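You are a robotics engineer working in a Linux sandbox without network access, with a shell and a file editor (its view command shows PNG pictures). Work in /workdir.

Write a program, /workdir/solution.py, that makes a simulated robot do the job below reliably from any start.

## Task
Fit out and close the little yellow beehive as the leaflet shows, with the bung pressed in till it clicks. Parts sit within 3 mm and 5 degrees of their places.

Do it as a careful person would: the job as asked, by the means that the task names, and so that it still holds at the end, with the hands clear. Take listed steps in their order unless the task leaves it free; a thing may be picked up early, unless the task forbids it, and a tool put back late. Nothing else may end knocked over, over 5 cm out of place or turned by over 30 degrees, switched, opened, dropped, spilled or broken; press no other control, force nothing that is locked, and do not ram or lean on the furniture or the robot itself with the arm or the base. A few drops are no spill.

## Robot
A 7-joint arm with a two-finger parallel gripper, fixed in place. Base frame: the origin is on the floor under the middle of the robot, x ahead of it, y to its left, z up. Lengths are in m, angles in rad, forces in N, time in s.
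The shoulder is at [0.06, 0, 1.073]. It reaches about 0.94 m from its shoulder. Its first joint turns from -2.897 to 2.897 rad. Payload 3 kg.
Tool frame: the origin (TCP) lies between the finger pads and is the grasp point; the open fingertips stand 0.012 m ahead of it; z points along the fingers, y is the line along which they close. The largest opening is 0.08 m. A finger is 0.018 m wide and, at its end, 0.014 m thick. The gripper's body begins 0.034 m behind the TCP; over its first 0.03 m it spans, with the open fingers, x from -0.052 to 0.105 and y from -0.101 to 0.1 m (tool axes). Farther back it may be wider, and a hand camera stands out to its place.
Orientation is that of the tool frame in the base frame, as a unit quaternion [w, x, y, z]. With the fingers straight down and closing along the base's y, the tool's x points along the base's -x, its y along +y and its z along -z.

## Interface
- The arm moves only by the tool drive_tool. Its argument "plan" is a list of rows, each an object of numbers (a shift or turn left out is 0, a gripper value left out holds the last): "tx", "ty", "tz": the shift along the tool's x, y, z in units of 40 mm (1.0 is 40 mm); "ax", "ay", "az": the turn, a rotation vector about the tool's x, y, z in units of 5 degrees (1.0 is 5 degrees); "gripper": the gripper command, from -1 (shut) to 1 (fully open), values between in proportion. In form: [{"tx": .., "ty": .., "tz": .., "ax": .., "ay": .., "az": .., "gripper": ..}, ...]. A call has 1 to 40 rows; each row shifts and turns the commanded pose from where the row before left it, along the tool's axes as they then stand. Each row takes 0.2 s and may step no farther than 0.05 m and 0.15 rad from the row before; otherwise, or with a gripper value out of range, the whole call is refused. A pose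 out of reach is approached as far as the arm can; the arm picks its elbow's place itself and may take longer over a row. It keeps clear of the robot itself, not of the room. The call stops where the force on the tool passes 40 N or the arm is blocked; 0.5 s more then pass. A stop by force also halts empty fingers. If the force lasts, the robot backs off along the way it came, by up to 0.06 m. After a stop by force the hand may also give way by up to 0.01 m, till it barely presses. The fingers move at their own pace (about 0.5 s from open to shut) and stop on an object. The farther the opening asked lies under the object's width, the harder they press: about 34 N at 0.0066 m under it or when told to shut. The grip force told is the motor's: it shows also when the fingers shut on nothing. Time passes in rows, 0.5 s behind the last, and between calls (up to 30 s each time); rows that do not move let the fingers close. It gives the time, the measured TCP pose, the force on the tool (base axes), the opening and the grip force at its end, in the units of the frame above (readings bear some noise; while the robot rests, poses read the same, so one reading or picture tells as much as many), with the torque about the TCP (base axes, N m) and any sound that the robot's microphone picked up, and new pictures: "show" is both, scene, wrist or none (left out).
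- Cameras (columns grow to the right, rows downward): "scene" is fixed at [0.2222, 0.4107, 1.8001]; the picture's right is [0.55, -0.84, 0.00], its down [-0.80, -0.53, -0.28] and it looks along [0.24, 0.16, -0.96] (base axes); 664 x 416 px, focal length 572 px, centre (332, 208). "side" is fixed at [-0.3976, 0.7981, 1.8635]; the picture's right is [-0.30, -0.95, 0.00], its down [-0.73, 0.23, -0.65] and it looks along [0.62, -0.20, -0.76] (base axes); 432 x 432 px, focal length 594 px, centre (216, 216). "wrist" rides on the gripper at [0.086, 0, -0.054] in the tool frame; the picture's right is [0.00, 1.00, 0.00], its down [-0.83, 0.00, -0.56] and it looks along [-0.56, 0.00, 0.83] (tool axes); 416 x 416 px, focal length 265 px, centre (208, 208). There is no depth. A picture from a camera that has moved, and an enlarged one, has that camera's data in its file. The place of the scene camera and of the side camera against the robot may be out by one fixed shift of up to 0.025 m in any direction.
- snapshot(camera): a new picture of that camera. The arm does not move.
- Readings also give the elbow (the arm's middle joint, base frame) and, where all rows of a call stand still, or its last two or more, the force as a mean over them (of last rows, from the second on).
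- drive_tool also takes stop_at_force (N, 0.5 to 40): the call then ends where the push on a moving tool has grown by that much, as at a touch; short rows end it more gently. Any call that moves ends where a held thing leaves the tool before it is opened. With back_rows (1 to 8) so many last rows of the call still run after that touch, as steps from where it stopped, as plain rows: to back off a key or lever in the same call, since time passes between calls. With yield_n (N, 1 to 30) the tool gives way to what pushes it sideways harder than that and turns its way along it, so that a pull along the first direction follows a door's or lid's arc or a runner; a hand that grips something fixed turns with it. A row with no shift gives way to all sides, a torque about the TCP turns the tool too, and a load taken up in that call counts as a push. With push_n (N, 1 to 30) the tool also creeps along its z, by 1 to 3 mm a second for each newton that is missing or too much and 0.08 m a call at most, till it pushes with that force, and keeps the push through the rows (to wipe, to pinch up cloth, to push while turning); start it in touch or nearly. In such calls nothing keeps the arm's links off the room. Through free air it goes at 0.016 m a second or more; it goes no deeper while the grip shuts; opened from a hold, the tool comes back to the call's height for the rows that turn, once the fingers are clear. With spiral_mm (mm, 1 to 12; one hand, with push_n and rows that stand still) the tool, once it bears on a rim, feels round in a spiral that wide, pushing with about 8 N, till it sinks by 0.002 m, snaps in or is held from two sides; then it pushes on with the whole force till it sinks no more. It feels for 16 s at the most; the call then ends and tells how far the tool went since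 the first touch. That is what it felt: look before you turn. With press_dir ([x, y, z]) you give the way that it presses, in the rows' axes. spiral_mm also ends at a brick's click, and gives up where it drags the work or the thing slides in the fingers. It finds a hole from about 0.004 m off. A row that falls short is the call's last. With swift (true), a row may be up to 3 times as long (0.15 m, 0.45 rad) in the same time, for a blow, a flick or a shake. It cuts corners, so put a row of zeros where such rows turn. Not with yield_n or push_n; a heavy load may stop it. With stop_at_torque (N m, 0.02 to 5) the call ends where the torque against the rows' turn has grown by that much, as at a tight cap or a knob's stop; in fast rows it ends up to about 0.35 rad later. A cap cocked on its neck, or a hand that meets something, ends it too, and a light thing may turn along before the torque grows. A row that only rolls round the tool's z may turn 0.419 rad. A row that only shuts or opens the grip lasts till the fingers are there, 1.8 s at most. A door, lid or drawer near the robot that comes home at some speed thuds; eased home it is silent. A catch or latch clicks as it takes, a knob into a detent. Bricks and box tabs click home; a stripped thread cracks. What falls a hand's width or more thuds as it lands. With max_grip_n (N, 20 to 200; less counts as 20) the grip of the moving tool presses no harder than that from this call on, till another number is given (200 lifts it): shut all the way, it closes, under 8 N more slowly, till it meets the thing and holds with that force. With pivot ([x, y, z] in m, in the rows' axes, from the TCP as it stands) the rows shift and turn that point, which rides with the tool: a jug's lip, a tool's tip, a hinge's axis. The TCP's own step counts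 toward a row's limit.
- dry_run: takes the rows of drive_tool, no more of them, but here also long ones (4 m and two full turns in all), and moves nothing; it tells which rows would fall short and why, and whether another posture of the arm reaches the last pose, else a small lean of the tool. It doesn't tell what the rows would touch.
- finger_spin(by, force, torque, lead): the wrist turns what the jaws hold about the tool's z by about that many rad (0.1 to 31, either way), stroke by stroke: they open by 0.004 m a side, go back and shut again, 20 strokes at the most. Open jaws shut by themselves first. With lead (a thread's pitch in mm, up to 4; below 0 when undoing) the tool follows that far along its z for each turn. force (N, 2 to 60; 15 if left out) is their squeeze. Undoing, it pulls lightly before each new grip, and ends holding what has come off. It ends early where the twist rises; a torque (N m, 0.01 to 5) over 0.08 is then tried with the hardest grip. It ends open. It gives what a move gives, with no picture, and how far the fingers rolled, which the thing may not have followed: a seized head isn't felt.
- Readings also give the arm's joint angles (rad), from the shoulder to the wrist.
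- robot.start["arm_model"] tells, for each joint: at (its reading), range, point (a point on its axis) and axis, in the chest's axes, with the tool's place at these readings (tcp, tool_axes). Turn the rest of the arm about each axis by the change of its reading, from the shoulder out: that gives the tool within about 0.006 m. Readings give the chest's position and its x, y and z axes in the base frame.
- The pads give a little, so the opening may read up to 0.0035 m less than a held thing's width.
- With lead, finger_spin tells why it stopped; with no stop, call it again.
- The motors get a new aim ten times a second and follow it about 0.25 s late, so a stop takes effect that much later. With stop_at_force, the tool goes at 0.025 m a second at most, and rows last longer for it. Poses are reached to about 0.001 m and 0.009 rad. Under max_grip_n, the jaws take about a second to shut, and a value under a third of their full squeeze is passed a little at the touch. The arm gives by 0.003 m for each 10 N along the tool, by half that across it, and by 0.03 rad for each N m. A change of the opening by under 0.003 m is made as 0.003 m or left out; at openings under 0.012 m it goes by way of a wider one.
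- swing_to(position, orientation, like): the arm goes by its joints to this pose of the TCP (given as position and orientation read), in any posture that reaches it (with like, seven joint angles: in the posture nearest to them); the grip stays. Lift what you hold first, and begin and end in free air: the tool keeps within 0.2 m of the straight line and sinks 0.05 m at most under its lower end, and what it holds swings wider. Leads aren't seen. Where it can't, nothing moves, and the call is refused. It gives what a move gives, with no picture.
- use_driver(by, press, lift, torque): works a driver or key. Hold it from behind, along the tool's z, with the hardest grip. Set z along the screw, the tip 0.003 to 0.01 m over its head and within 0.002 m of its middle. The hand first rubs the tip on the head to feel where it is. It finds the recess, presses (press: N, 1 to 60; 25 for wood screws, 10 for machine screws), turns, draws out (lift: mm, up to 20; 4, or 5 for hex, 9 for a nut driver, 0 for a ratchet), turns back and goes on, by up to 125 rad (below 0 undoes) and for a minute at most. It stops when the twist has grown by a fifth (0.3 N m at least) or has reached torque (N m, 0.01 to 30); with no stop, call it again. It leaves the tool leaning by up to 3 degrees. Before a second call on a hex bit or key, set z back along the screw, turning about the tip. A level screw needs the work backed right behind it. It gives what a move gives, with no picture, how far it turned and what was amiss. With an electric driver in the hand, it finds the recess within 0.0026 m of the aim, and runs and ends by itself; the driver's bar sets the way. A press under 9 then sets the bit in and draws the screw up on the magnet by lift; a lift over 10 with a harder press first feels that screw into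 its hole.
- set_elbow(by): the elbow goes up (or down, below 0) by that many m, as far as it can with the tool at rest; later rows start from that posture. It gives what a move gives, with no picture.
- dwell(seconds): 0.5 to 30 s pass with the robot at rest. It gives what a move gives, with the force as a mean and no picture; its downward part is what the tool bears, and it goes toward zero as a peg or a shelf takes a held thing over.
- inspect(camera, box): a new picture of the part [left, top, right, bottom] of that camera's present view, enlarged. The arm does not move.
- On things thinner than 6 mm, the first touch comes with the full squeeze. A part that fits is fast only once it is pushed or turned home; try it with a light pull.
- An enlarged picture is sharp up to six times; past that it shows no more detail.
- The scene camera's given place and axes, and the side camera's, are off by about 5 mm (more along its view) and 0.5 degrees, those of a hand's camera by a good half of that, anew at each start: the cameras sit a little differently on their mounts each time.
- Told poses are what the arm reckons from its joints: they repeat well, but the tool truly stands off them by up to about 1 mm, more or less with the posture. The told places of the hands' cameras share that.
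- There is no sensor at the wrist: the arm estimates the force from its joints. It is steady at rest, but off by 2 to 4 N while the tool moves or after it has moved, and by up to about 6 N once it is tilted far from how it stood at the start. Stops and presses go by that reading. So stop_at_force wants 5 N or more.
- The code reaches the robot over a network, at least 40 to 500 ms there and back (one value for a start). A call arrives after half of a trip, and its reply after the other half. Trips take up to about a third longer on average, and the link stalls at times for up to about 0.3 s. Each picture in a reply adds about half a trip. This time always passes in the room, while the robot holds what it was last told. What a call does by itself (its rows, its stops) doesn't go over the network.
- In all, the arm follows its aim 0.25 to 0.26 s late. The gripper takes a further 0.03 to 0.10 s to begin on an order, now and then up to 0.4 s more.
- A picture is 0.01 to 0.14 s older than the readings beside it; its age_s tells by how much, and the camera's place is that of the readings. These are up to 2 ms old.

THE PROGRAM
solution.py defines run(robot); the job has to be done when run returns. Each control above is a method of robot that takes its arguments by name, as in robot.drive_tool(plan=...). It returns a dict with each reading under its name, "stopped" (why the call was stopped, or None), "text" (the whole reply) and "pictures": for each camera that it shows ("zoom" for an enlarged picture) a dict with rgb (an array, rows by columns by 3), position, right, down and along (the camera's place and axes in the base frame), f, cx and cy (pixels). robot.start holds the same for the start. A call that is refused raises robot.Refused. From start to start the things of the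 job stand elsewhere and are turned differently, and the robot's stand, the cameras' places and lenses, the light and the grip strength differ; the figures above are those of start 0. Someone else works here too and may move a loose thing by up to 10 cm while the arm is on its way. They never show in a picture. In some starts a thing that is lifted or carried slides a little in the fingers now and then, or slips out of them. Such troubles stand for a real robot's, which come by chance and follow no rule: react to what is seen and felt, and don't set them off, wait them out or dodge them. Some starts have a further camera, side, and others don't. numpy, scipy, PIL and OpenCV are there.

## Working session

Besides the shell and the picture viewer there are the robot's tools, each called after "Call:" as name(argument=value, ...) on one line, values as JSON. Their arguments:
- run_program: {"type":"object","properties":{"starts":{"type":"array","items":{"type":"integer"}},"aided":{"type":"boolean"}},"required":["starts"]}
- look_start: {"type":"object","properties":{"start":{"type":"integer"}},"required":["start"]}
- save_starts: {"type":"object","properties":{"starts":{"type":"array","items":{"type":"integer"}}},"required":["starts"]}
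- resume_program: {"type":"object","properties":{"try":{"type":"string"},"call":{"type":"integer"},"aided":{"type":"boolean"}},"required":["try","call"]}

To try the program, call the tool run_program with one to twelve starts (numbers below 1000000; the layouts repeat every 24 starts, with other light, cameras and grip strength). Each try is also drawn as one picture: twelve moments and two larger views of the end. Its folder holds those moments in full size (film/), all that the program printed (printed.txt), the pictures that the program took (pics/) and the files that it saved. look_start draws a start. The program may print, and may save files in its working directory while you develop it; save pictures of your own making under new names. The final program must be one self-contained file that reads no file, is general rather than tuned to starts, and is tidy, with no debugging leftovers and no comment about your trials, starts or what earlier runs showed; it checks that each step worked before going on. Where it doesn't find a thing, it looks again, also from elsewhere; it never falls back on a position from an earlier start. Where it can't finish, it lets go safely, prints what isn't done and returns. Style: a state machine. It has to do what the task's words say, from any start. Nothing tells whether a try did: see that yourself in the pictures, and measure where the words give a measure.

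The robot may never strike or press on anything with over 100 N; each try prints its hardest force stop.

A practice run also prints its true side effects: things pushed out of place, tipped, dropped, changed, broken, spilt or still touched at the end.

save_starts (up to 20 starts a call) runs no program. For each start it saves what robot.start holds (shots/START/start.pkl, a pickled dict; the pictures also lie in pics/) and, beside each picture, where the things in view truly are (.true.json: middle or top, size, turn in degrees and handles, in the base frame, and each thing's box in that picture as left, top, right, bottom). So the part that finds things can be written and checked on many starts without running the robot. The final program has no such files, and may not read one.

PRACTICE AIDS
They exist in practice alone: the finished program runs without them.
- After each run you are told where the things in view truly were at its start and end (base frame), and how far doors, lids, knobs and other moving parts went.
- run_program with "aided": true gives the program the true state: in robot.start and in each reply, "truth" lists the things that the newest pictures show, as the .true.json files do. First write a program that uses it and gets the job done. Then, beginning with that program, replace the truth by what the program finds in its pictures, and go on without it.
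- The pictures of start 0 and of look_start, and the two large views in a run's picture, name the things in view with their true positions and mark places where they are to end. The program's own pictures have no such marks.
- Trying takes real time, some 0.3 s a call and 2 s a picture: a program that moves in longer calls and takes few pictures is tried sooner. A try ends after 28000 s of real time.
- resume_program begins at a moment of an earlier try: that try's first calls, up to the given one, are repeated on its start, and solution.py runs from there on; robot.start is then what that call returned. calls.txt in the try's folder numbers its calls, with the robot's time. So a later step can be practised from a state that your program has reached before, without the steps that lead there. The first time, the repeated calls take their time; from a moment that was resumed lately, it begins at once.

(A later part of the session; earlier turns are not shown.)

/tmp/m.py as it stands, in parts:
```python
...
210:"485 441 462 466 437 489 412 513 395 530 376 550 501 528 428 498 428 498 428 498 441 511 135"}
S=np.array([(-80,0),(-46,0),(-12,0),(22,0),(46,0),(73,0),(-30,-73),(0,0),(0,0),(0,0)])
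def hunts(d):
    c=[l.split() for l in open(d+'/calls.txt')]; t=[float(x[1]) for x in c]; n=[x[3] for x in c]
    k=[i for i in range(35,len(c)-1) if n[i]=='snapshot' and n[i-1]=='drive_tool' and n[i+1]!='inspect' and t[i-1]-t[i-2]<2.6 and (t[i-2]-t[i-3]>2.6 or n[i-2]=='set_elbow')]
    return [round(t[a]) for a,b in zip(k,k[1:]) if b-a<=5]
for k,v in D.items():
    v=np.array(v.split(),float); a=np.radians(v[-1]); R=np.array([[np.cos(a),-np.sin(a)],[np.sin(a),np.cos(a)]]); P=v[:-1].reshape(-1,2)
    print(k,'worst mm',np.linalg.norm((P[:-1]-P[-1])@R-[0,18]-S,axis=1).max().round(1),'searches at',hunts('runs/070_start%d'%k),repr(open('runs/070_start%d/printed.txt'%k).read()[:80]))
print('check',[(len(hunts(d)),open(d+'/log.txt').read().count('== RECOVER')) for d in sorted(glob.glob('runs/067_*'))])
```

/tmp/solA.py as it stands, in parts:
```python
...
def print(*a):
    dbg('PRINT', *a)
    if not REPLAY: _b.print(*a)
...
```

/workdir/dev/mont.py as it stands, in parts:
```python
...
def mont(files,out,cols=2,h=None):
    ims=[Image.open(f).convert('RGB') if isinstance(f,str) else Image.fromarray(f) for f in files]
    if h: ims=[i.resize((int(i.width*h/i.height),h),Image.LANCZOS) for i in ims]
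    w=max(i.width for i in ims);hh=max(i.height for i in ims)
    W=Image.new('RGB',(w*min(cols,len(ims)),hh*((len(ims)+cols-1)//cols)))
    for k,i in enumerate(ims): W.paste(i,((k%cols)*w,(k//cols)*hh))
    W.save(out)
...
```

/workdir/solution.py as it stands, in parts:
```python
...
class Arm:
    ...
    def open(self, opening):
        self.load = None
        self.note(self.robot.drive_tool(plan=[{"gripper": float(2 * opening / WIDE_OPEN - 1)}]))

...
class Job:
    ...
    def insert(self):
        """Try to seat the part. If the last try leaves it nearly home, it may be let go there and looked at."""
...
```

Call:
run_program(starts=[222,223,224,225,226,227,228,229,230,231,232,233])

```text
start 222: the program ran to its end; ended at 1312 s after 625 calls; force stops 0; side effects: none; picture: runs/073_start222/film.png
truly, at the start (base frame, m): comb frame middle [0.511, 0.484, 0.797], turned -46.0 degrees; comb frame middle [0.544, 0.451, 0.797], turned -46.0 degrees; comb frame middle [0.577, 0.417, 0.797], turned -46.0 degrees; comb frame middle [0.61, 0.384, 0.797], turned -46.0 degrees; queen excluder middle [0.415, 0.351, 0.789], turned -69.0 degrees; bee feeder middle [0.531, 0.293, 0.784], turned -151.0 degrees; entrance block middle [0.705, 0.505, 0.751], turned 143.0 degrees; crown board middle [0.183, 0.81, 0.75], turned -42.0 degrees; hive roof middle [0.099, 0.662, 0.768], turned -48.0 degrees; feed hole bung middle [0.438, 0.248, 0.749], turned 71.0 degrees
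truly, at the end (base frame, m): comb frame middle [0.293, 0.619, 0.797], turned -45.0 degrees; comb frame middle [0.317, 0.595, 0.797], turned -45.0 degrees; comb frame middle [0.342, 0.57, 0.797], turned -45.0 degrees; comb frame middle [0.366, 0.547, 0.797], turned -45.0 degrees; queen excluder middle [0.382, 0.53, 0.794], turned -45.0 degrees; bee feeder middle [0.401, 0.511, 0.794], turned 135.0 degrees; entrance block middle [0.277, 0.532, 0.761], turned 135.0 degrees; crown board middle [0.351, 0.563, 0.85], turned -45.0 degrees; hive roof middle [0.35, 0.563, 0.858], turned -45.0 degrees; feed hole bung middle [0.351, 0.563, 0.849], turned 71.0 degrees; mating hive body middle [0.337, 0.549, 0.79], turned -45.0 degrees; excluder holder middle [0.415, 0.349, 0.751], turned -69.0 degrees; beehive leaflet middle [0.519, 0.731, 0.873], turned -45.0 degrees; frame holder middle [0.561, 0.434, 0.79], turned -45.0 degrees

start 223: the program ran to its end; ended at 1079 s after 543 calls; force stops 0; side effects: none; picture: runs/073_start223/film.png
truly, at the start (base frame, m): comb frame middle [0.654, 0.325, 0.797], turned -43.0 degrees; comb frame middle [0.688, 0.293, 0.797], turned -43.0 degrees; comb frame middle [0.722, 0.261, 0.797], turned -43.0 degrees; comb frame middle [0.757, 0.229, 0.797], turned -43.0 degrees; queen excluder middle [0.542, 0.238, 0.789], turned -44.0 degrees; bee feeder middle [0.61, 0.196, 0.784], turned -41.0 degrees; entrance block middle [0.552, 0.111, 0.751], turned 61.0 degrees; crown board middle [0.35, 0.654, 0.75], turned -45.0 degrees; hive roof middle [0.212, 0.559, 0.768], turned -49.0 degrees; feed hole bung middle [0.657, 0.065, 0.749], turned -128.0 degrees
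truly, at the end (base frame, m): comb frame middle [0.435, 0.478, 0.797], turned -45.0 degrees; comb frame middle [0.459, 0.454, 0.797], turned -45.0 degrees; comb frame middle [0.483, 0.43, 0.797], turned -45.0 degrees; comb frame middle [0.507, 0.406, 0.797], turned -45.0 degrees; queen excluder middle [0.523, 0.388, 0.794], turned -45.0 degrees; bee feeder middle [0.542, 0.37, 0.794], turned -45.0 degrees; entrance block middle [0.418, 0.391, 0.761], turned 135.0 degrees; crown board middle [0.492, 0.422, 0.85], turned -45.0 degrees; hive roof middle [0.492, 0.421, 0.858], turned -45.0 degrees; feed hole bung middle [0.492, 0.422, 0.849], turned -130.0 degrees; mating hive body middle [0.478, 0.408, 0.79], turned -45.0 degrees; excluder holder middle [0.544, 0.237, 0.751], turned -44.0 degrees; beehive leaflet middle [0.66, 0.589, 0.873], turned -45.0 degrees; frame holder middle [0.705, 0.279, 0.79], turned -43.0 degrees

start 224: the program ran to its end; ended at 896 s after 525 calls; force stops 0; side effects: none; picture: runs/073_start224/film.png
truly, at the start (base frame, m): comb frame middle [0.664, 0.488, 0.797], turned -45.0 degrees; comb frame middle [0.698, 0.455, 0.797], turned -45.0 degrees; comb frame middle [0.731, 0.422, 0.797], turned -45.0 degrees; comb frame middle [0.764, 0.389, 0.797], turned -45.0 degrees; queen excluder middle [0.556, 0.395, 0.789], turned -53.0 degrees; bee feeder middle [0.822, 0.345, 0.784], turned -18.0 degrees; entrance block middle [0.629, 0.342, 0.751], turned 35.0 degrees; crown board middle [0.35, 0.795, 0.75], turned -45.0 degrees; hive roof middle [0.214, 0.711, 0.768], turned -49.0 degrees; feed hole bung middle [0.567, 0.271, 0.749], turned -107.0 degrees
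truly, at the end (base frame, m): comb frame middle [0.434, 0.619, 0.797], turned -45.0 degrees; comb frame middle [0.459, 0.595, 0.797], turned -45.0 degrees; comb frame middle [0.483, 0.57, 0.797], turned -45.0 degrees; comb frame middle [0.507, 0.547, 0.797], turned -45.0 degrees; queen excluder middle [0.523, 0.529, 0.794], turned -45.0 degrees; bee feeder middle [0.542, 0.511, 0.794], turned -45.0 degrees; entrance block middle [0.419, 0.532, 0.761], turned 135.0 degrees; crown board middle [0.492, 0.563, 0.85], turned -45.0 degrees; hive roof middle [0.492, 0.563, 0.858], turned -45.0 degrees; feed hole bung middle [0.492, 0.563, 0.849], turned -107.0 degrees; mating hive body middle [0.479, 0.549, 0.79], turned -45.0 degrees; excluder holder middle [0.556, 0.394, 0.751], turned -53.0 degrees; beehive leaflet middle [0.66, 0.731, 0.873], turned -45.0 degrees; frame holder middle [0.714, 0.439, 0.79], turned -45.0 degrees

start 225: the program ran to its end; ended at 1256 s after 539 calls; force stops 0; side effects: none; picture: runs/073_start225/film.png
truly, at the start (base frame, m): comb frame middle [0.735, 0.276, 0.797], turned -45.0 degrees; comb frame middle [0.768, 0.243, 0.797], turned -45.0 degrees; comb frame middle [0.802, 0.21, 0.797], turned -45.0 degrees; comb frame middle [0.835, 0.176, 0.797], turned -45.0 degrees; queen excluder middle [0.636, 0.174, 0.789], turned -42.0 degrees; bee feeder middle [0.446, 0.247, 0.784], turned 40.0 degrees; entrance block middle [0.737, 0.138, 0.751], turned 142.0 degrees; crown board middle [0.421, 0.583, 0.75], turned -45.0 degrees; hive roof middle [0.304, 0.448, 0.768], turned -47.0 degrees; feed hole bung middle [0.74, -0.028, 0.749], turned 87.0 degrees
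truly, at the end (base frame, m): comb frame middle [0.504, 0.407, 0.797], turned -45.0 degrees; comb frame middle [0.529, 0.384, 0.797], turned -45.0 degrees; comb frame middle [0.553, 0.359, 0.797], turned -45.0 degrees; comb frame middle [0.578, 0.335, 0.797], turned -45.0 degrees; queen excluder middle [0.594, 0.317, 0.794], turned -45.0 degrees; bee feeder middle [0.613, 0.299, 0.794], turned -45.0 degrees; entrance block middle [0.489, 0.32, 0.761], turned 135.0 degrees; crown board middle [0.562, 0.35, 0.85], turned -45.0 degrees; hive roof middle [0.562, 0.35, 0.858], turned -45.0 degrees; feed hole bung middle [0.562, 0.35, 0.849], turned 86.0 degrees; mating hive body middle [0.549, 0.338, 0.79], turned -45.0 degrees; excluder holder middle [0.637, 0.172, 0.751], turned -42.0 degrees; beehive leaflet middle [0.731, 0.519, 0.873], turned -45.0 degrees; frame holder middle [0.785, 0.226, 0.79], turned -45.0 degrees

start 226: the program ran to its end; ended at 961 s after 542 calls; force stops 0; side effects: none; picture: runs/073_start226/film.png
truly, at the start (base frame, m): comb frame middle [0.346, 0.5, 0.797], turned 135.0 degrees; comb frame middle [0.313, 0.533, 0.797], turned 135.0 degrees; comb frame middle [0.28, 0.567, 0.797], turned 135.0 degrees; comb frame middle [0.247, 0.6, 0.797], turned 135.0 degrees; queen excluder middle [0.453, 0.602, 0.789], turned 134.0 degrees; bee feeder middle [0.593, 0.595, 0.784], turned -138.0 degrees; entrance block middle [0.367, 0.635, 0.751], turned -153.0 degrees; crown board middle [0.674, 0.072, 0.75], turned -93.0 degrees; hive roof middle [0.787, 0.296, 0.768], turned 130.0 degrees; feed hole bung middle [0.403, 0.736, 0.749], turned -108.0 degrees; beehive leaflet middle [0.298, 0.297, 0.873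], turned 136.0 degrees; frame holder middle [0.296, 0.55, 0.79], turned 135.0 degrees; mating hive body middle [0.511, 0.441, 0.79], turned 135.0 degrees; excluder holder middle [0.451, 0.603, 0.751], turned 134.0 degrees
truly, at the end (base frame, m): comb frame middle [0.555, 0.371, 0.797], turned 135.0 degrees; comb frame middle [0.531, 0.395, 0.797], turned 135.0 degrees; comb frame middle [0.507, 0.419, 0.797], turned 135.0 degrees; comb frame middle [0.483, 0.444, 0.797], turned 135.0 degrees; queen excluder middle [0.466, 0.461, 0.794], turned 135.0 degrees; bee feeder middle [0.447, 0.479, 0.794], turned 135.0 degrees; entrance block middle [0.571, 0.458, 0.761], turned 135.0 degrees; crown board middle [0.499, 0.428, 0.85], turned -45.0 degrees; hive roof middle [0.499, 0.428, 0.858], turned 135.0 degrees; feed hole bung middle [0.499, 0.428, 0.849], turned -123.0 degrees; mating hive body middle [0.511, 0.44, 0.79], turned 135.0 degrees; excluder holder middle [0.452, 0.603, 0.751], turned 134.0 degrees; beehive leaflet middle [0.298, 0.297, 0.873], turned 136.0 degrees; frame holder middle [0.297, 0.55, 0.79], turned 135.0 degrees

start 227: the program ran to its end; ended at 959 s after 497 calls; force stops 0; side effects: none; picture: runs/073_start227/film.png
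truly, at the start (base frame, m): comb frame middle [0.645, 0.497, 0.797], turned -50.0 degrees; comb frame middle [0.675, 0.461, 0.797], turned -50.0 degrees; comb frame middle [0.704, 0.425, 0.797], turned -50.0 degrees; comb frame middle [0.734, 0.388, 0.797], turned -50.0 degrees; queen excluder middle [0.52, 0.356, 0.789], turned -28.0 degrees; bee feeder middle [0.588, 0.289, 0.784], turned 152.0 degrees; entrance block middle [0.692, 0.265, 0.751], turned 70.0 degrees; crown board middle [0.332, 0.801, 0.75], turned -46.0 degrees; hive roof middle [0.218, 0.693, 0.768], turned -45.0 degrees; feed hole bung middle [0.791, 0.342, 0.749], turned 57.0 degrees
truly, at the end (base frame, m): comb frame middle [0.435, 0.619, 0.797], turned -45.0 degrees; comb frame middle [0.458, 0.595, 0.797], turned -45.0 degrees; comb frame middle [0.483, 0.57, 0.797], turned -45.0 degrees; comb frame middle [0.506, 0.546, 0.797], turned -45.0 degrees; queen excluder middle [0.525, 0.53, 0.794], turned -45.0 degrees; bee feeder middle [0.543, 0.511, 0.794], turned 135.0 degrees; entrance block middle [0.419, 0.532, 0.761], turned -45.0 degrees; crown board middle [0.492, 0.561, 0.85], turned -45.0 degrees; hive roof middle [0.492, 0.562, 0.858], turned -46.0 degrees; feed hole bung middle [0.492, 0.561, 0.849], turned 56.0 degrees; mating hive body middle [0.479, 0.549, 0.79], turned -45.0 degrees; excluder holder middle [0.521, 0.355, 0.751], turned -28.0 degrees; beehive leaflet middle [0.66, 0.731, 0.873], turned -45.0 degrees; frame holder middle [0.689, 0.443, 0.79], turned -51.0 degrees

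start 228: the program ran to its end; ended at 874 s after 502 calls; force stops 0; side effects: none; picture: runs/073_start228/film.png
truly, at the start (base frame, m): comb frame middle [0.67, 0.48, 0.797], turned -50.0 degrees; comb frame middle [0.701, 0.445, 0.797], turned -50.0 degrees; comb frame middle [0.731, 0.409, 0.797], turned -50.0 degrees; comb frame middle [0.762, 0.373, 0.797], turned -50.0 degrees; queen excluder middle [0.544, 0.384, 0.789], turned -58.0 degrees; bee feeder middle [0.629, 0.239, 0.784], turned 93.0 degrees; entrance block middle [0.41, 0.421, 0.751], turned 106.0 degrees; crown board middle [0.363, 0.764, 0.75], turned -45.0 degrees; hive roof middle [0.204, 0.708, 0.768], turned -46.0 degrees; feed hole bung middle [0.764, 0.282, 0.749], turned 17.0 degrees
truly, at the end (base frame, m): comb frame middle [0.435, 0.619, 0.797], turned -45.0 degrees; comb frame middle [0.459, 0.595, 0.797], turned -45.0 degrees; comb frame middle [0.483, 0.57, 0.797], turned -45.0 degrees; comb frame middle [0.507, 0.546, 0.797], turned -45.0 degrees; queen excluder middle [0.523, 0.529, 0.794], turned -45.0 degrees; bee feeder middle [0.542, 0.511, 0.794], turned 135.0 degrees; entrance block middle [0.419, 0.532, 0.761], turned 135.0 degrees; crown board middle [0.492, 0.562, 0.85], turned -45.0 degrees; hive roof middle [0.492, 0.561, 0.858], turned -45.0 degrees; feed hole bung middle [0.492, 0.562, 0.849], turned 17.0 degrees; mating hive body middle [0.478, 0.549, 0.79], turned -45.0 degrees; excluder holder middle [0.545, 0.382, 0.751], turned -58.0 degrees; beehive leaflet middle [0.66, 0.731, 0.873], turned -45.0 degrees; frame holder middle [0.717, 0.426, 0.79], turned -50.0 degrees

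start 229: the program ran to its end; ended at 941 s after 518 calls; force stops 0; side effects: none; picture: runs/073_start229/film.png
truly, at the start (base frame, m): comb frame middle [0.56, 0.504, 0.797], turned -50.0 degrees; comb frame middle [0.59, 0.468, 0.797], turned -50.0 degrees; comb frame middle [0.62, 0.432, 0.797], turned -50.0 degrees; comb frame middle [0.65, 0.396, 0.797], turned -50.0 degrees; queen excluder middle [0.453, 0.395, 0.789], turned -51.0 degrees; bee feeder middle [0.53, 0.31, 0.784], turned -54.0 degrees; entrance block middle [0.596, 0.247, 0.751], turned 61.0 degrees; crown board middle [0.232, 0.827, 0.75], turned -45.0 degrees; hive roof middle [0.082, 0.744, 0.768], turned 138.0 degrees; feed hole bung middle [0.706, 0.349, 0.749], turned -173.0 degrees; excluder holder middle [0.454, 0.393, 0.751], turned -51.0 degrees; mating hive body middle [0.373, 0.585, 0.79], turned -45.0 degrees
truly, at the end (base frame, m): comb frame middle [0.329, 0.655, 0.797], turned -45.0 degrees; comb frame middle [0.353, 0.631, 0.797], turned -45.0 degrees; comb frame middle [0.377, 0.606, 0.797], turned -45.0 degrees; comb frame middle [0.401, 0.581, 0.797], turned -45.0 degrees; queen excluder middle [0.417, 0.565, 0.794], turned -45.0 degrees; bee feeder middle [0.436, 0.546, 0.794], turned -45.0 degrees; entrance block middle [0.312, 0.567, 0.761], turned -45.0 degrees; crown board middle [0.386, 0.598, 0.85], turned -45.0 degrees; hive roof middle [0.386, 0.598, 0.858], turned 135.0 degrees; feed hole bung middle [0.386, 0.598, 0.849], turned 143.0 degrees; mating hive body middle [0.373, 0.585, 0.79], turned -45.0 degrees; excluder holder middle [0.454, 0.393, 0.751], turned -51.0 degrees; beehive leaflet middle [0.554, 0.766, 0.873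], turned -45.0 degrees; frame holder middle [0.605, 0.45, 0.79], turned -50.0 degrees

start 230: the program ran to its end; ended at 1601 s after 753 calls; force stops 0; side effects: none; picture: runs/073_start230/film.png
truly, at the start (base frame, m): comb frame middle [0.277, 0.566, 0.797], turned 136.0 degrees; comb frame middle [0.243, 0.599, 0.797], turned 136.0 degrees; comb frame middle [0.209, 0.631, 0.797], turned 136.0 degrees; comb frame middle [0.176, 0.664, 0.797], turned 136.0 degrees; queen excluder middle [0.363, 0.688, 0.789], turned 123.0 degrees; bee feeder middle [0.295, 0.783, 0.784], turned 6.0 degrees; entrance block middle [0.082, 0.547, 0.751], turned 168.0 degrees; crown board middle [0.552, 0.17, 0.75], turned -134.0 degrees; hive roof middle [0.705, 0.339, 0.768], turned 142.0 degrees; feed hole bung middle [0.18, 0.766, 0.749], turned -132.0 degrees; beehive leaflet middle [0.259, 0.33, 0.873], turned 135.0 degrees
truly, at the end (base frame, m): comb frame middle [0.485, 0.441, 0.797], turned 135.0 degrees; comb frame middle [0.46, 0.466, 0.797], turned 135.0 degrees; comb frame middle [0.436, 0.49, 0.797], turned 135.0 degrees; comb frame middle [0.412, 0.514, 0.797], turned 135.0 degrees; queen excluder middle [0.396, 0.531, 0.794], turned 135.0 degrees; bee feeder middle [0.376, 0.55, 0.794], turned 135.0 degrees; entrance block middle [0.5, 0.528, 0.761], turned 135.0 degrees; crown board middle [0.428, 0.499, 0.85], turned -45.0 degrees; hive roof middle [0.429, 0.498, 0.858], turned 135.0 degrees; feed hole bung middle [0.428, 0.499, 0.849], turned -132.0 degrees; mating hive body middle [0.441, 0.511, 0.79], turned 135.0 degrees; excluder holder middle [0.36, 0.692, 0.751], turned 123.0 degrees; frame holder middle [0.228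, 0.615, 0.79], turned 137.0 degrees; beehive leaflet middle [0.259, 0.33, 0.873], turned 135.0 degrees

start 231: the program ran to its end; ended at 1057 s after 529 calls; force stops 0; side effects: none; picture: runs/073_start231/film.png
truly, at the start (base frame, m): comb frame middle [0.624, 0.445, 0.797], turned -44.0 degrees; comb frame middle [0.658, 0.413, 0.797], turned -44.0 degrees; comb frame middle [0.692, 0.38, 0.797], turned -44.0 degrees; comb frame middle [0.726, 0.348, 0.797], turned -44.0 degrees; queen excluder middle [0.506, 0.35, 0.789], turned -34.0 degrees; bee feeder middle [0.606, 0.265, 0.784], turned -26.0 degrees; entrance block middle [0.39, 0.392, 0.751], turned 141.0 degrees; crown board middle [0.299, 0.763, 0.75], turned -45.0 degrees; hive roof middle [0.173, 0.665, 0.768], turned -50.0 degrees; feed hole bung middle [0.789, 0.302, 0.749], turned -175.0 degrees; excluder holder middle [0.508, 0.349, 0.751], turned -34.0 degrees
truly, at the end (base frame, m): comb frame middle [0.399, 0.585, 0.797], turned -45.0 degrees; comb frame middle [0.423, 0.561, 0.797], turned -45.0 degrees; comb frame middle [0.447, 0.537, 0.797], turned -45.0 degrees; comb frame middle [0.471, 0.512, 0.797], turned -45.0 degrees; queen excluder middle [0.488, 0.495, 0.794], turned -45.0 degrees; bee feeder middle [0.507, 0.477, 0.794], turned -45.0 degrees; entrance block middle [0.383, 0.497, 0.761], turned 135.0 degrees; crown board middle [0.455, 0.528, 0.85], turned -45.0 degrees; hive roof middle [0.456, 0.528, 0.858], turned -44.0 degrees; feed hole bung middle [0.455, 0.528, 0.849], turned -175.0 degrees; mating hive body middle [0.443, 0.515, 0.79], turned -45.0 degrees; beehive leaflet middle [0.611, 0.711, 0.873], turned -45.0 degrees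; frame holder middle [0.675, 0.396, 0.79], turned -44.0 degrees; excluder holder middle [0.507, 0.349, 0.751], turned -34.0 degrees

start 232: the program ran to its end; ended at 1007 s after 519 calls; force stops 1, the hardest at 40 N; side effects: none; picture: runs/073_start232/film.png
truly, at the start (base frame, m): comb frame middle [0.465, 0.532, 0.797], turned -48.0 degrees; comb frame middle [0.496, 0.497, 0.797], turned -48.0 degrees; comb frame middle [0.528, 0.462, 0.797], turned -48.0 degrees; comb frame middle [0.559, 0.427, 0.797], turned -48.0 degrees; queen excluder middle [0.37, 0.393, 0.789], turned -51.0 degrees; bee feeder middle [0.468, 0.32, 0.784], turned -48.0 degrees; entrance block middle [0.575, 0.339, 0.751], turned -94.0 degrees; crown board middle [0.171, 0.811, 0.75], turned -49.0 degrees; hive roof middle [0.044, 0.715, 0.768], turned -44.0 degrees; feed hole bung middle [0.204, 0.478, 0.749], turned 110.0 degrees; excluder holder middle [0.371, 0.391, 0.751], turned -51.0 degrees; frame holder middle [0.512, 0.48, 0.79], turned -48.0 degrees; mating hive body middle [0.302, 0.585, 0.79], turned -45.0 degrees
truly, at the end (base frame, m): comb frame middle [0.258, 0.655, 0.797], turned -45.0 degrees; comb frame middle [0.282, 0.63, 0.797], turned -45.0 degrees; comb frame middle [0.306, 0.606, 0.797], turned -44.0 degrees; comb frame middle [0.33, 0.582, 0.797], turned -45.0 degrees; queen excluder middle [0.346, 0.565, 0.794], turned -45.0 degrees; bee feeder middle [0.366, 0.547, 0.794], turned -45.0 degrees; entrance block middle [0.242, 0.567, 0.761], turned 135.0 degrees; crown board middle [0.315, 0.598, 0.85], turned -45.0 degrees; hive roof middle [0.314, 0.598, 0.858], turned -45.0 degrees; feed hole bung middle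 [0.315, 0.598, 0.849], turned 110.0 degrees; mating hive body middle [0.302, 0.585, 0.79], turned -45.0 degrees; excluder holder middle [0.371, 0.391, 0.751], turned -51.0 degrees; frame holder middle [0.512, 0.479, 0.79], turned -48.0 degrees; beehive leaflet middle [0.477, 0.777, 0.873], turned -46.0 degrees

start 233: the program ran to its end; ended at 1087 s after 581 calls; force stops 0; side effects: none; picture: runs/073_start233/film.png
truly, at the start (base frame, m): comb frame middle [0.558, 0.453, 0.797], turned -45.0 degrees; comb frame middle [0.592, 0.42, 0.797], turned -45.0 degrees; comb frame middle [0.625, 0.386, 0.797], turned -45.0 degrees; comb frame middle [0.658, 0.353, 0.797], turned -45.0 degrees; queen excluder middle [0.411, 0.315, 0.789], turned -49.0 degrees; bee feeder middle [0.549, 0.277, 0.784], turned 64.0 degrees; entrance block middle [0.482, 0.222, 0.751], turned -140.0 degrees; crown board middle [0.244, 0.76, 0.75], turned -45.0 degrees; hive roof middle [0.074, 0.696, 0.768], turned -52.0 degrees; feed hole bung middle [0.695, 0.464, 0.749], turned -12.0 degrees; mating hive body middle [0.373, 0.514, 0.79], turned -45.0 degrees; excluder holder middle [0.412, 0.314, 0.751], turned -49.0 degrees
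truly, at the end (base frame, m): comb frame middle [0.328, 0.584, 0.797], turned -45.0 degrees; comb frame middle [0.352, 0.56, 0.797], turned -45.0 degrees; comb frame middle [0.376, 0.536, 0.797], turned -45.0 degrees; comb frame middle [0.401, 0.512, 0.797], turned -45.0 degrees; queen excluder middle [0.417, 0.495, 0.794], turned -45.0 degrees; bee feeder middle [0.436, 0.476, 0.794], turned 135.0 degrees; entrance block middle [0.312, 0.498, 0.761], turned -45.0 degrees; crown board middle [0.385, 0.528, 0.85], turned -45.0 degrees; hive roof middle [0.384, 0.528, 0.858], turned -45.0 degrees; mating hive body middle [0.372, 0.515, 0.79], turned -45.0 degrees; excluder holder middle [0.412, 0.314, 0.751], turned -49.0 degrees; beehive leaflet middle [0.554, 0.695, 0.873], turned -45.0 degrees; frame holder middle [0.608, 0.405, 0.79], turned -45.0 degrees
```

View /workdir/runs/073_start233/film.png

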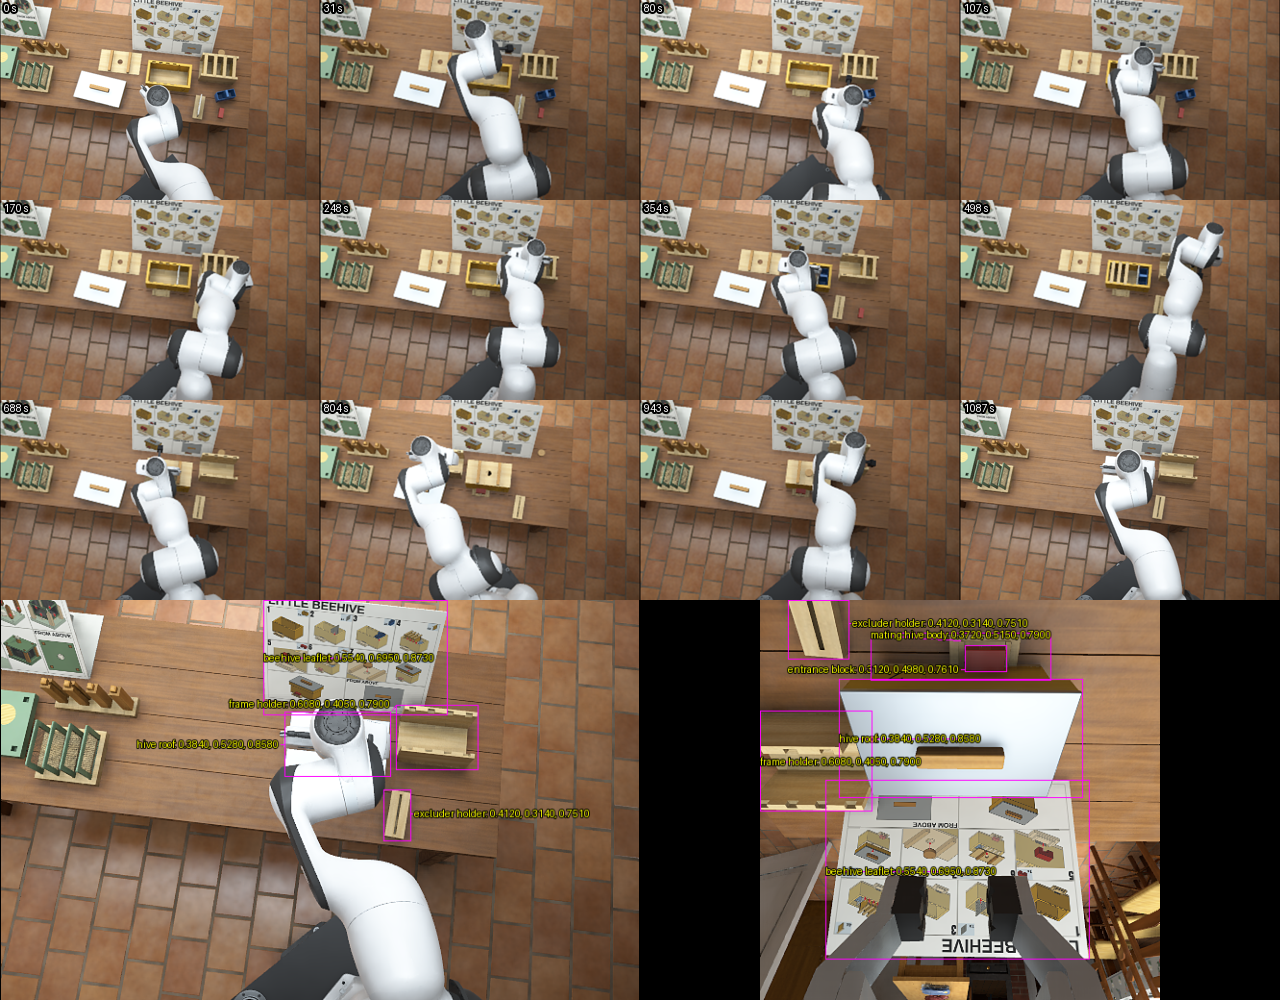

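```bash
cd /workdir; ls runs/073_start233; cat runs/073_start233/printed.txt; ls runs/073_start233/pics/*.png | tail -42 | xargs -n1 basename | tr '\n' ' '; cat dev/mont.py; ls -d runs/072* 2>/dev/null
```

```text
calls.txt
film
film.png
pics
printed.txt
solution.py
393_wrist.png 395_wrist.png 397_zoom.png 399_wrist.png 412_wrist.png 423_zoom.png 427_wrist.png 430_wrist.png 433_wrist.png 435_wrist.png 438_wrist.png 440_zoom.png 442_wrist.png 458_wrist.png 469_zoom.png 475_wrist.png 477_wrist.png 480_wrist.png 482_zoom.png 484_zoom.png 502_wrist.png 503_zoom.png 505_wrist.png 506_zoom.png 527_zoom.png 531_wrist.png 533_wrist.png 536_wrist.png 538_zoom.png 540_wrist.png 556_wrist.png 571_zoom.png 576_wrist.png 579_wrist.png 582_zoom.png 586_wrist.png 588_wrist.png 591_wrist.png 593_zoom.png 595_wrist.png 611_wrist.png 634_zoom.png import sys
from PIL import Image
def mont(files,out,cols=2,h=None):
    ims=[Image.open(f).convert('RGB') if isinstance(f,str) else Image.fromarray(f) for f in files]
    if h: ims=[i.resize((int(i.width*h/i.height),h),Image.LANCZOS) for i in ims]
    w=max(i.width for i in ims);hh=max(i.height for i in ims)
    W=Image.new('RGB',(w*min(cols,len(ims)),hh*((len(ims)+cols-1)//cols)))
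    for k,i in enumerate(ims): W.paste(i,((k%cols)*w,(k//cols)*hh))
    W.save(out)
if __name__=='__main__': mont(sys.argv[3:],sys.argv[1],int(sys.argv[2]))
```

```bash
cd /workdir/runs/073_start233/pics && python - <<'EOF'
import sys; sys.path.insert(0,'/workdir/dev')
from mont import mont
mont(['505_wrist.png','527_zoom.png','582_zoom.png','586_wrist.png','611_wrist.png','634_zoom.png'],'/tmp/m233.png',3,400)
EOF
cd /workdir && cat > /tmp/m2.py <<'EOF'
import numpy as np
src=open('/tmp/m.py').read()
exec(src[src.index('S=np.array'):src.index('for k,v in D')])
D={211:"363 407 388 383 412 358 437 335 454 318 472 299 348 320 421 349 421 350 421 349 408 337 -45",
212:"364 549 388 525 412 501 436 477 453 460 472 441 348 461 421 492 421 493 421 492 408 479 -45",
213:"399 583 424 560 448 535 472 512 489 494 509 475 384 496 457 527 456 528 457 527 443 514 -45",
214:"328 584 353 560 376 535 401 512 417 494 437 475 312 497 386 528 386 527 386 528 373 514 -45",
215:"363 550 387 526 412 502 435 477 453 461 471 442 347 462 420 495 421 494 420 495 407 480 -45",
216:"399 655 423 631 447 606 472 582 488 565 507 547 383 568 456 599 456 598 456 599 443 585 -45",
217:"555 370 532 395 507 420 483 444 466 460 447 480 571 458 499 427 499 427 499 427 511 440 135",
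218:"435 619 458 595 482 570 506 546 522 529 542 510 418 532 491 563 492 562 491 563 478 549 -45",
220:"484 441 460 466 437 490 412 514 395 530 377 550 501 529 429 499 429 499 429 499 441 511 135",
221:"745 181 746 147 745 112 745 79 744 55 745 28 672 130 745 100 745 100 745 100 727 100 -90",
205:"328 654 353 631 377 606 401 581 418 564 437 547 313 568 386 598 386 598 386 598 373 585 -45",
222:"293 619 317 595 342 570 366 547 382 530 401 511 277 532 351 563 350 563 351 563 337 549 -45",
223:"435 478 459 454 483 430 507 406 523 388 542 370 418 391 492 422 492 421 492 422 478 408 -45",
224:"434 619 459 595 483 570 507 547 523 529 542 511 419 532 492 563 492 563 492 563 479 549 -45",
225:"504 407 529 384 553 359 578 335 594 317 613 299 489 320 562 350 562 350 562 350 549 338 -45",
226:"555 371 531 395 507 419 483 444 466 461 447 479 571 458 499 428 499 428 499 428 511 440 135",
227:"435 619 458 595 483 570 506 546 525 530 543 511 419 532 492 561 492 562 492 561 479 549 -45",
228:"435 619 459 595 483 570 507 546 523 529 542 511 419 532 492 562 492 561 492 562 478 549 -45",
229:"329 655 353 631 377 606 401 581 417 565 436 546 312 567 386 598 386 598 386 598 373 585 -45",
230:"485 441 460 466 436 490 412 514 396 531 376 550 500 528 428 499 429 498 428 499 441 511 135",
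231:"399 585 423 561 447 537 471 512 488 495 507 477 383 497 455 528 456 528 455 528 443 515 -45",
232:"258 655 282 630 306 606 330 582 346 565 366 547 242 567 315 598 314 598 315 598 302 585 -45",
233:"328 584 352 560 376 536 401 512 417 495 436 476 312 498 385 528 384 528 nan nan 372 515 -45"}
for k,v in D.items():
    d='runs/%s_start%d'%('073' if k>221 else '071',k)
    v=np.array(v.split(),float); a=np.radians(v[-1]); R=np.array([[np.cos(a),-np.sin(a)],[np.sin(a),np.cos(a)]]); P=v[:-1].reshape(-1,2)
    print(k,'worst mm',np.nanmax(np.linalg.norm((P[:-1]-P[-1])@R-[0,18]-S,axis=1)).round(1),'searches at',hunts(d),repr(open(d+'/printed.txt').read()[:80]))
print(219,hunts('runs/071_start219'))
EOF
python /tmp/m2.py; cmp solution.py runs/073_start233/solution.py && echo same; grep -nE "open\(['\"]|dbg|pickle|truth|start [0-9]" solution.py; head -24 solution.py
```

```text
211 worst mm 1.4 searches at [] ''
212 worst mm 1.3 searches at [] ''
213 worst mm 1.7 searches at [118] ''
214 worst mm 1.4 searches at [336, 1149] ''
215 worst mm 2.3 searches at [] ''
216 worst mm 1.3 searches at [236] ''
217 worst mm 1.2 searches at [664] ''
218 worst mm 1.3 searches at [] ''
220 worst mm 1.1 searches at [] ''
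221 worst mm 1.4 searches at [] ''
205 worst mm 1.2 searches at [238] ''
222 worst mm 1.8 searches at [246] ''
223 worst mm 1.8 searches at [578] ''
224 worst mm 1.6 searches at [] ''
225 worst mm 1.2 searches at [] ''
226 worst mm 1.2 searches at [568] ''
227 worst mm 1.4 searches at [] ''
228 worst mm 1.5 searches at [] ''
229 worst mm 1.4 searches at [] ''
230 worst mm 1.3 searches at [310, 437, 1284] ''
231 worst mm 1.0 searches at [] ''
232 worst mm 1.3 searches at [236] ''
233 worst mm 0.8 searches at [] ''
219 []
same
"""Fit out and close the little yellow beehive.

The leaflet's order is: queen excluder, feeder, four comb frames, entrance block, crown board, bung, roof.
Each thing is found by its colour and measured by fitting a box model's edges to the hand camera's pictures.
The state machine in `Job` takes each part, feels it down onto its seat and looks at it there before going on.
A part that has been moved, has slid or has slipped out is found again and taken anew.
"""

import itertools
from collections import Counter
from contextlib import contextmanager, suppress
from dataclasses import dataclass, replace
from enum import Enum
from functools import lru_cache

import cv2
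import numpy as np
from scipy import fft, ndimage
from scipy.optimize import least_squares
from scipy.spatial import ConvexHull
from scipy.spatial.transform import Rotation


MM = 1e-3
```

View /tmp/m233.png

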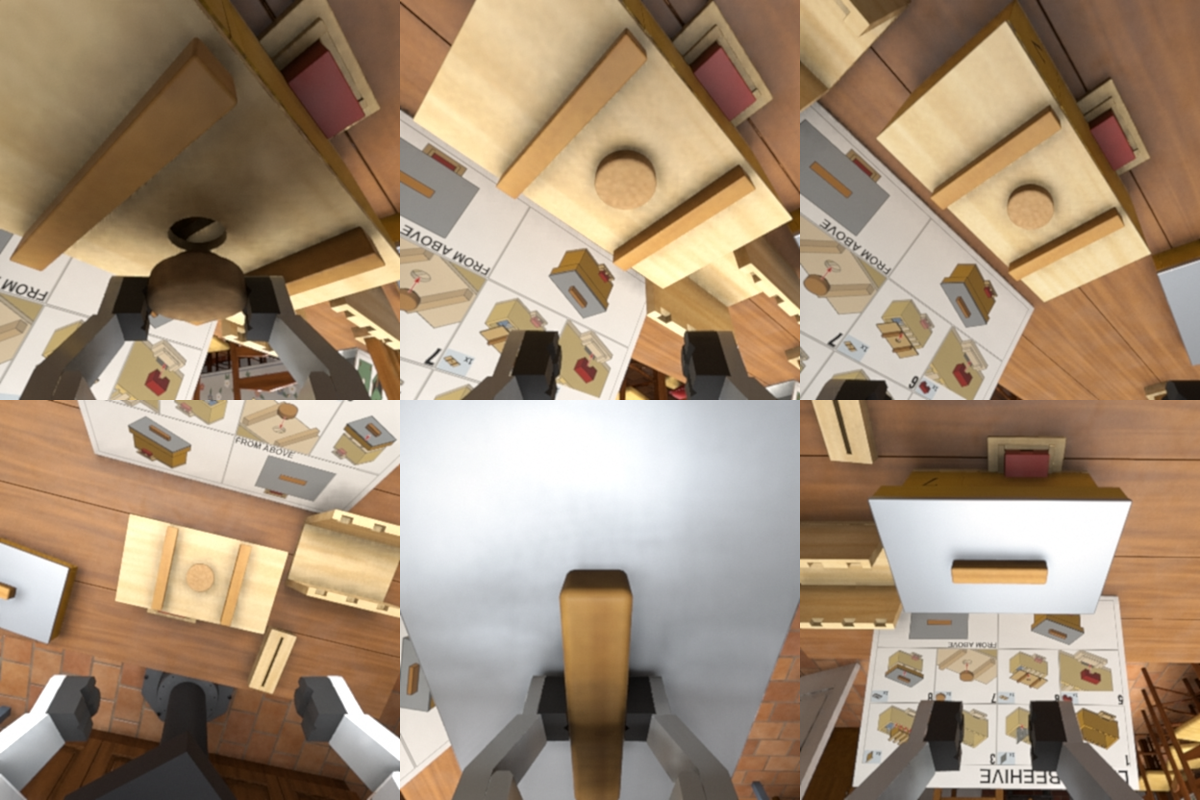

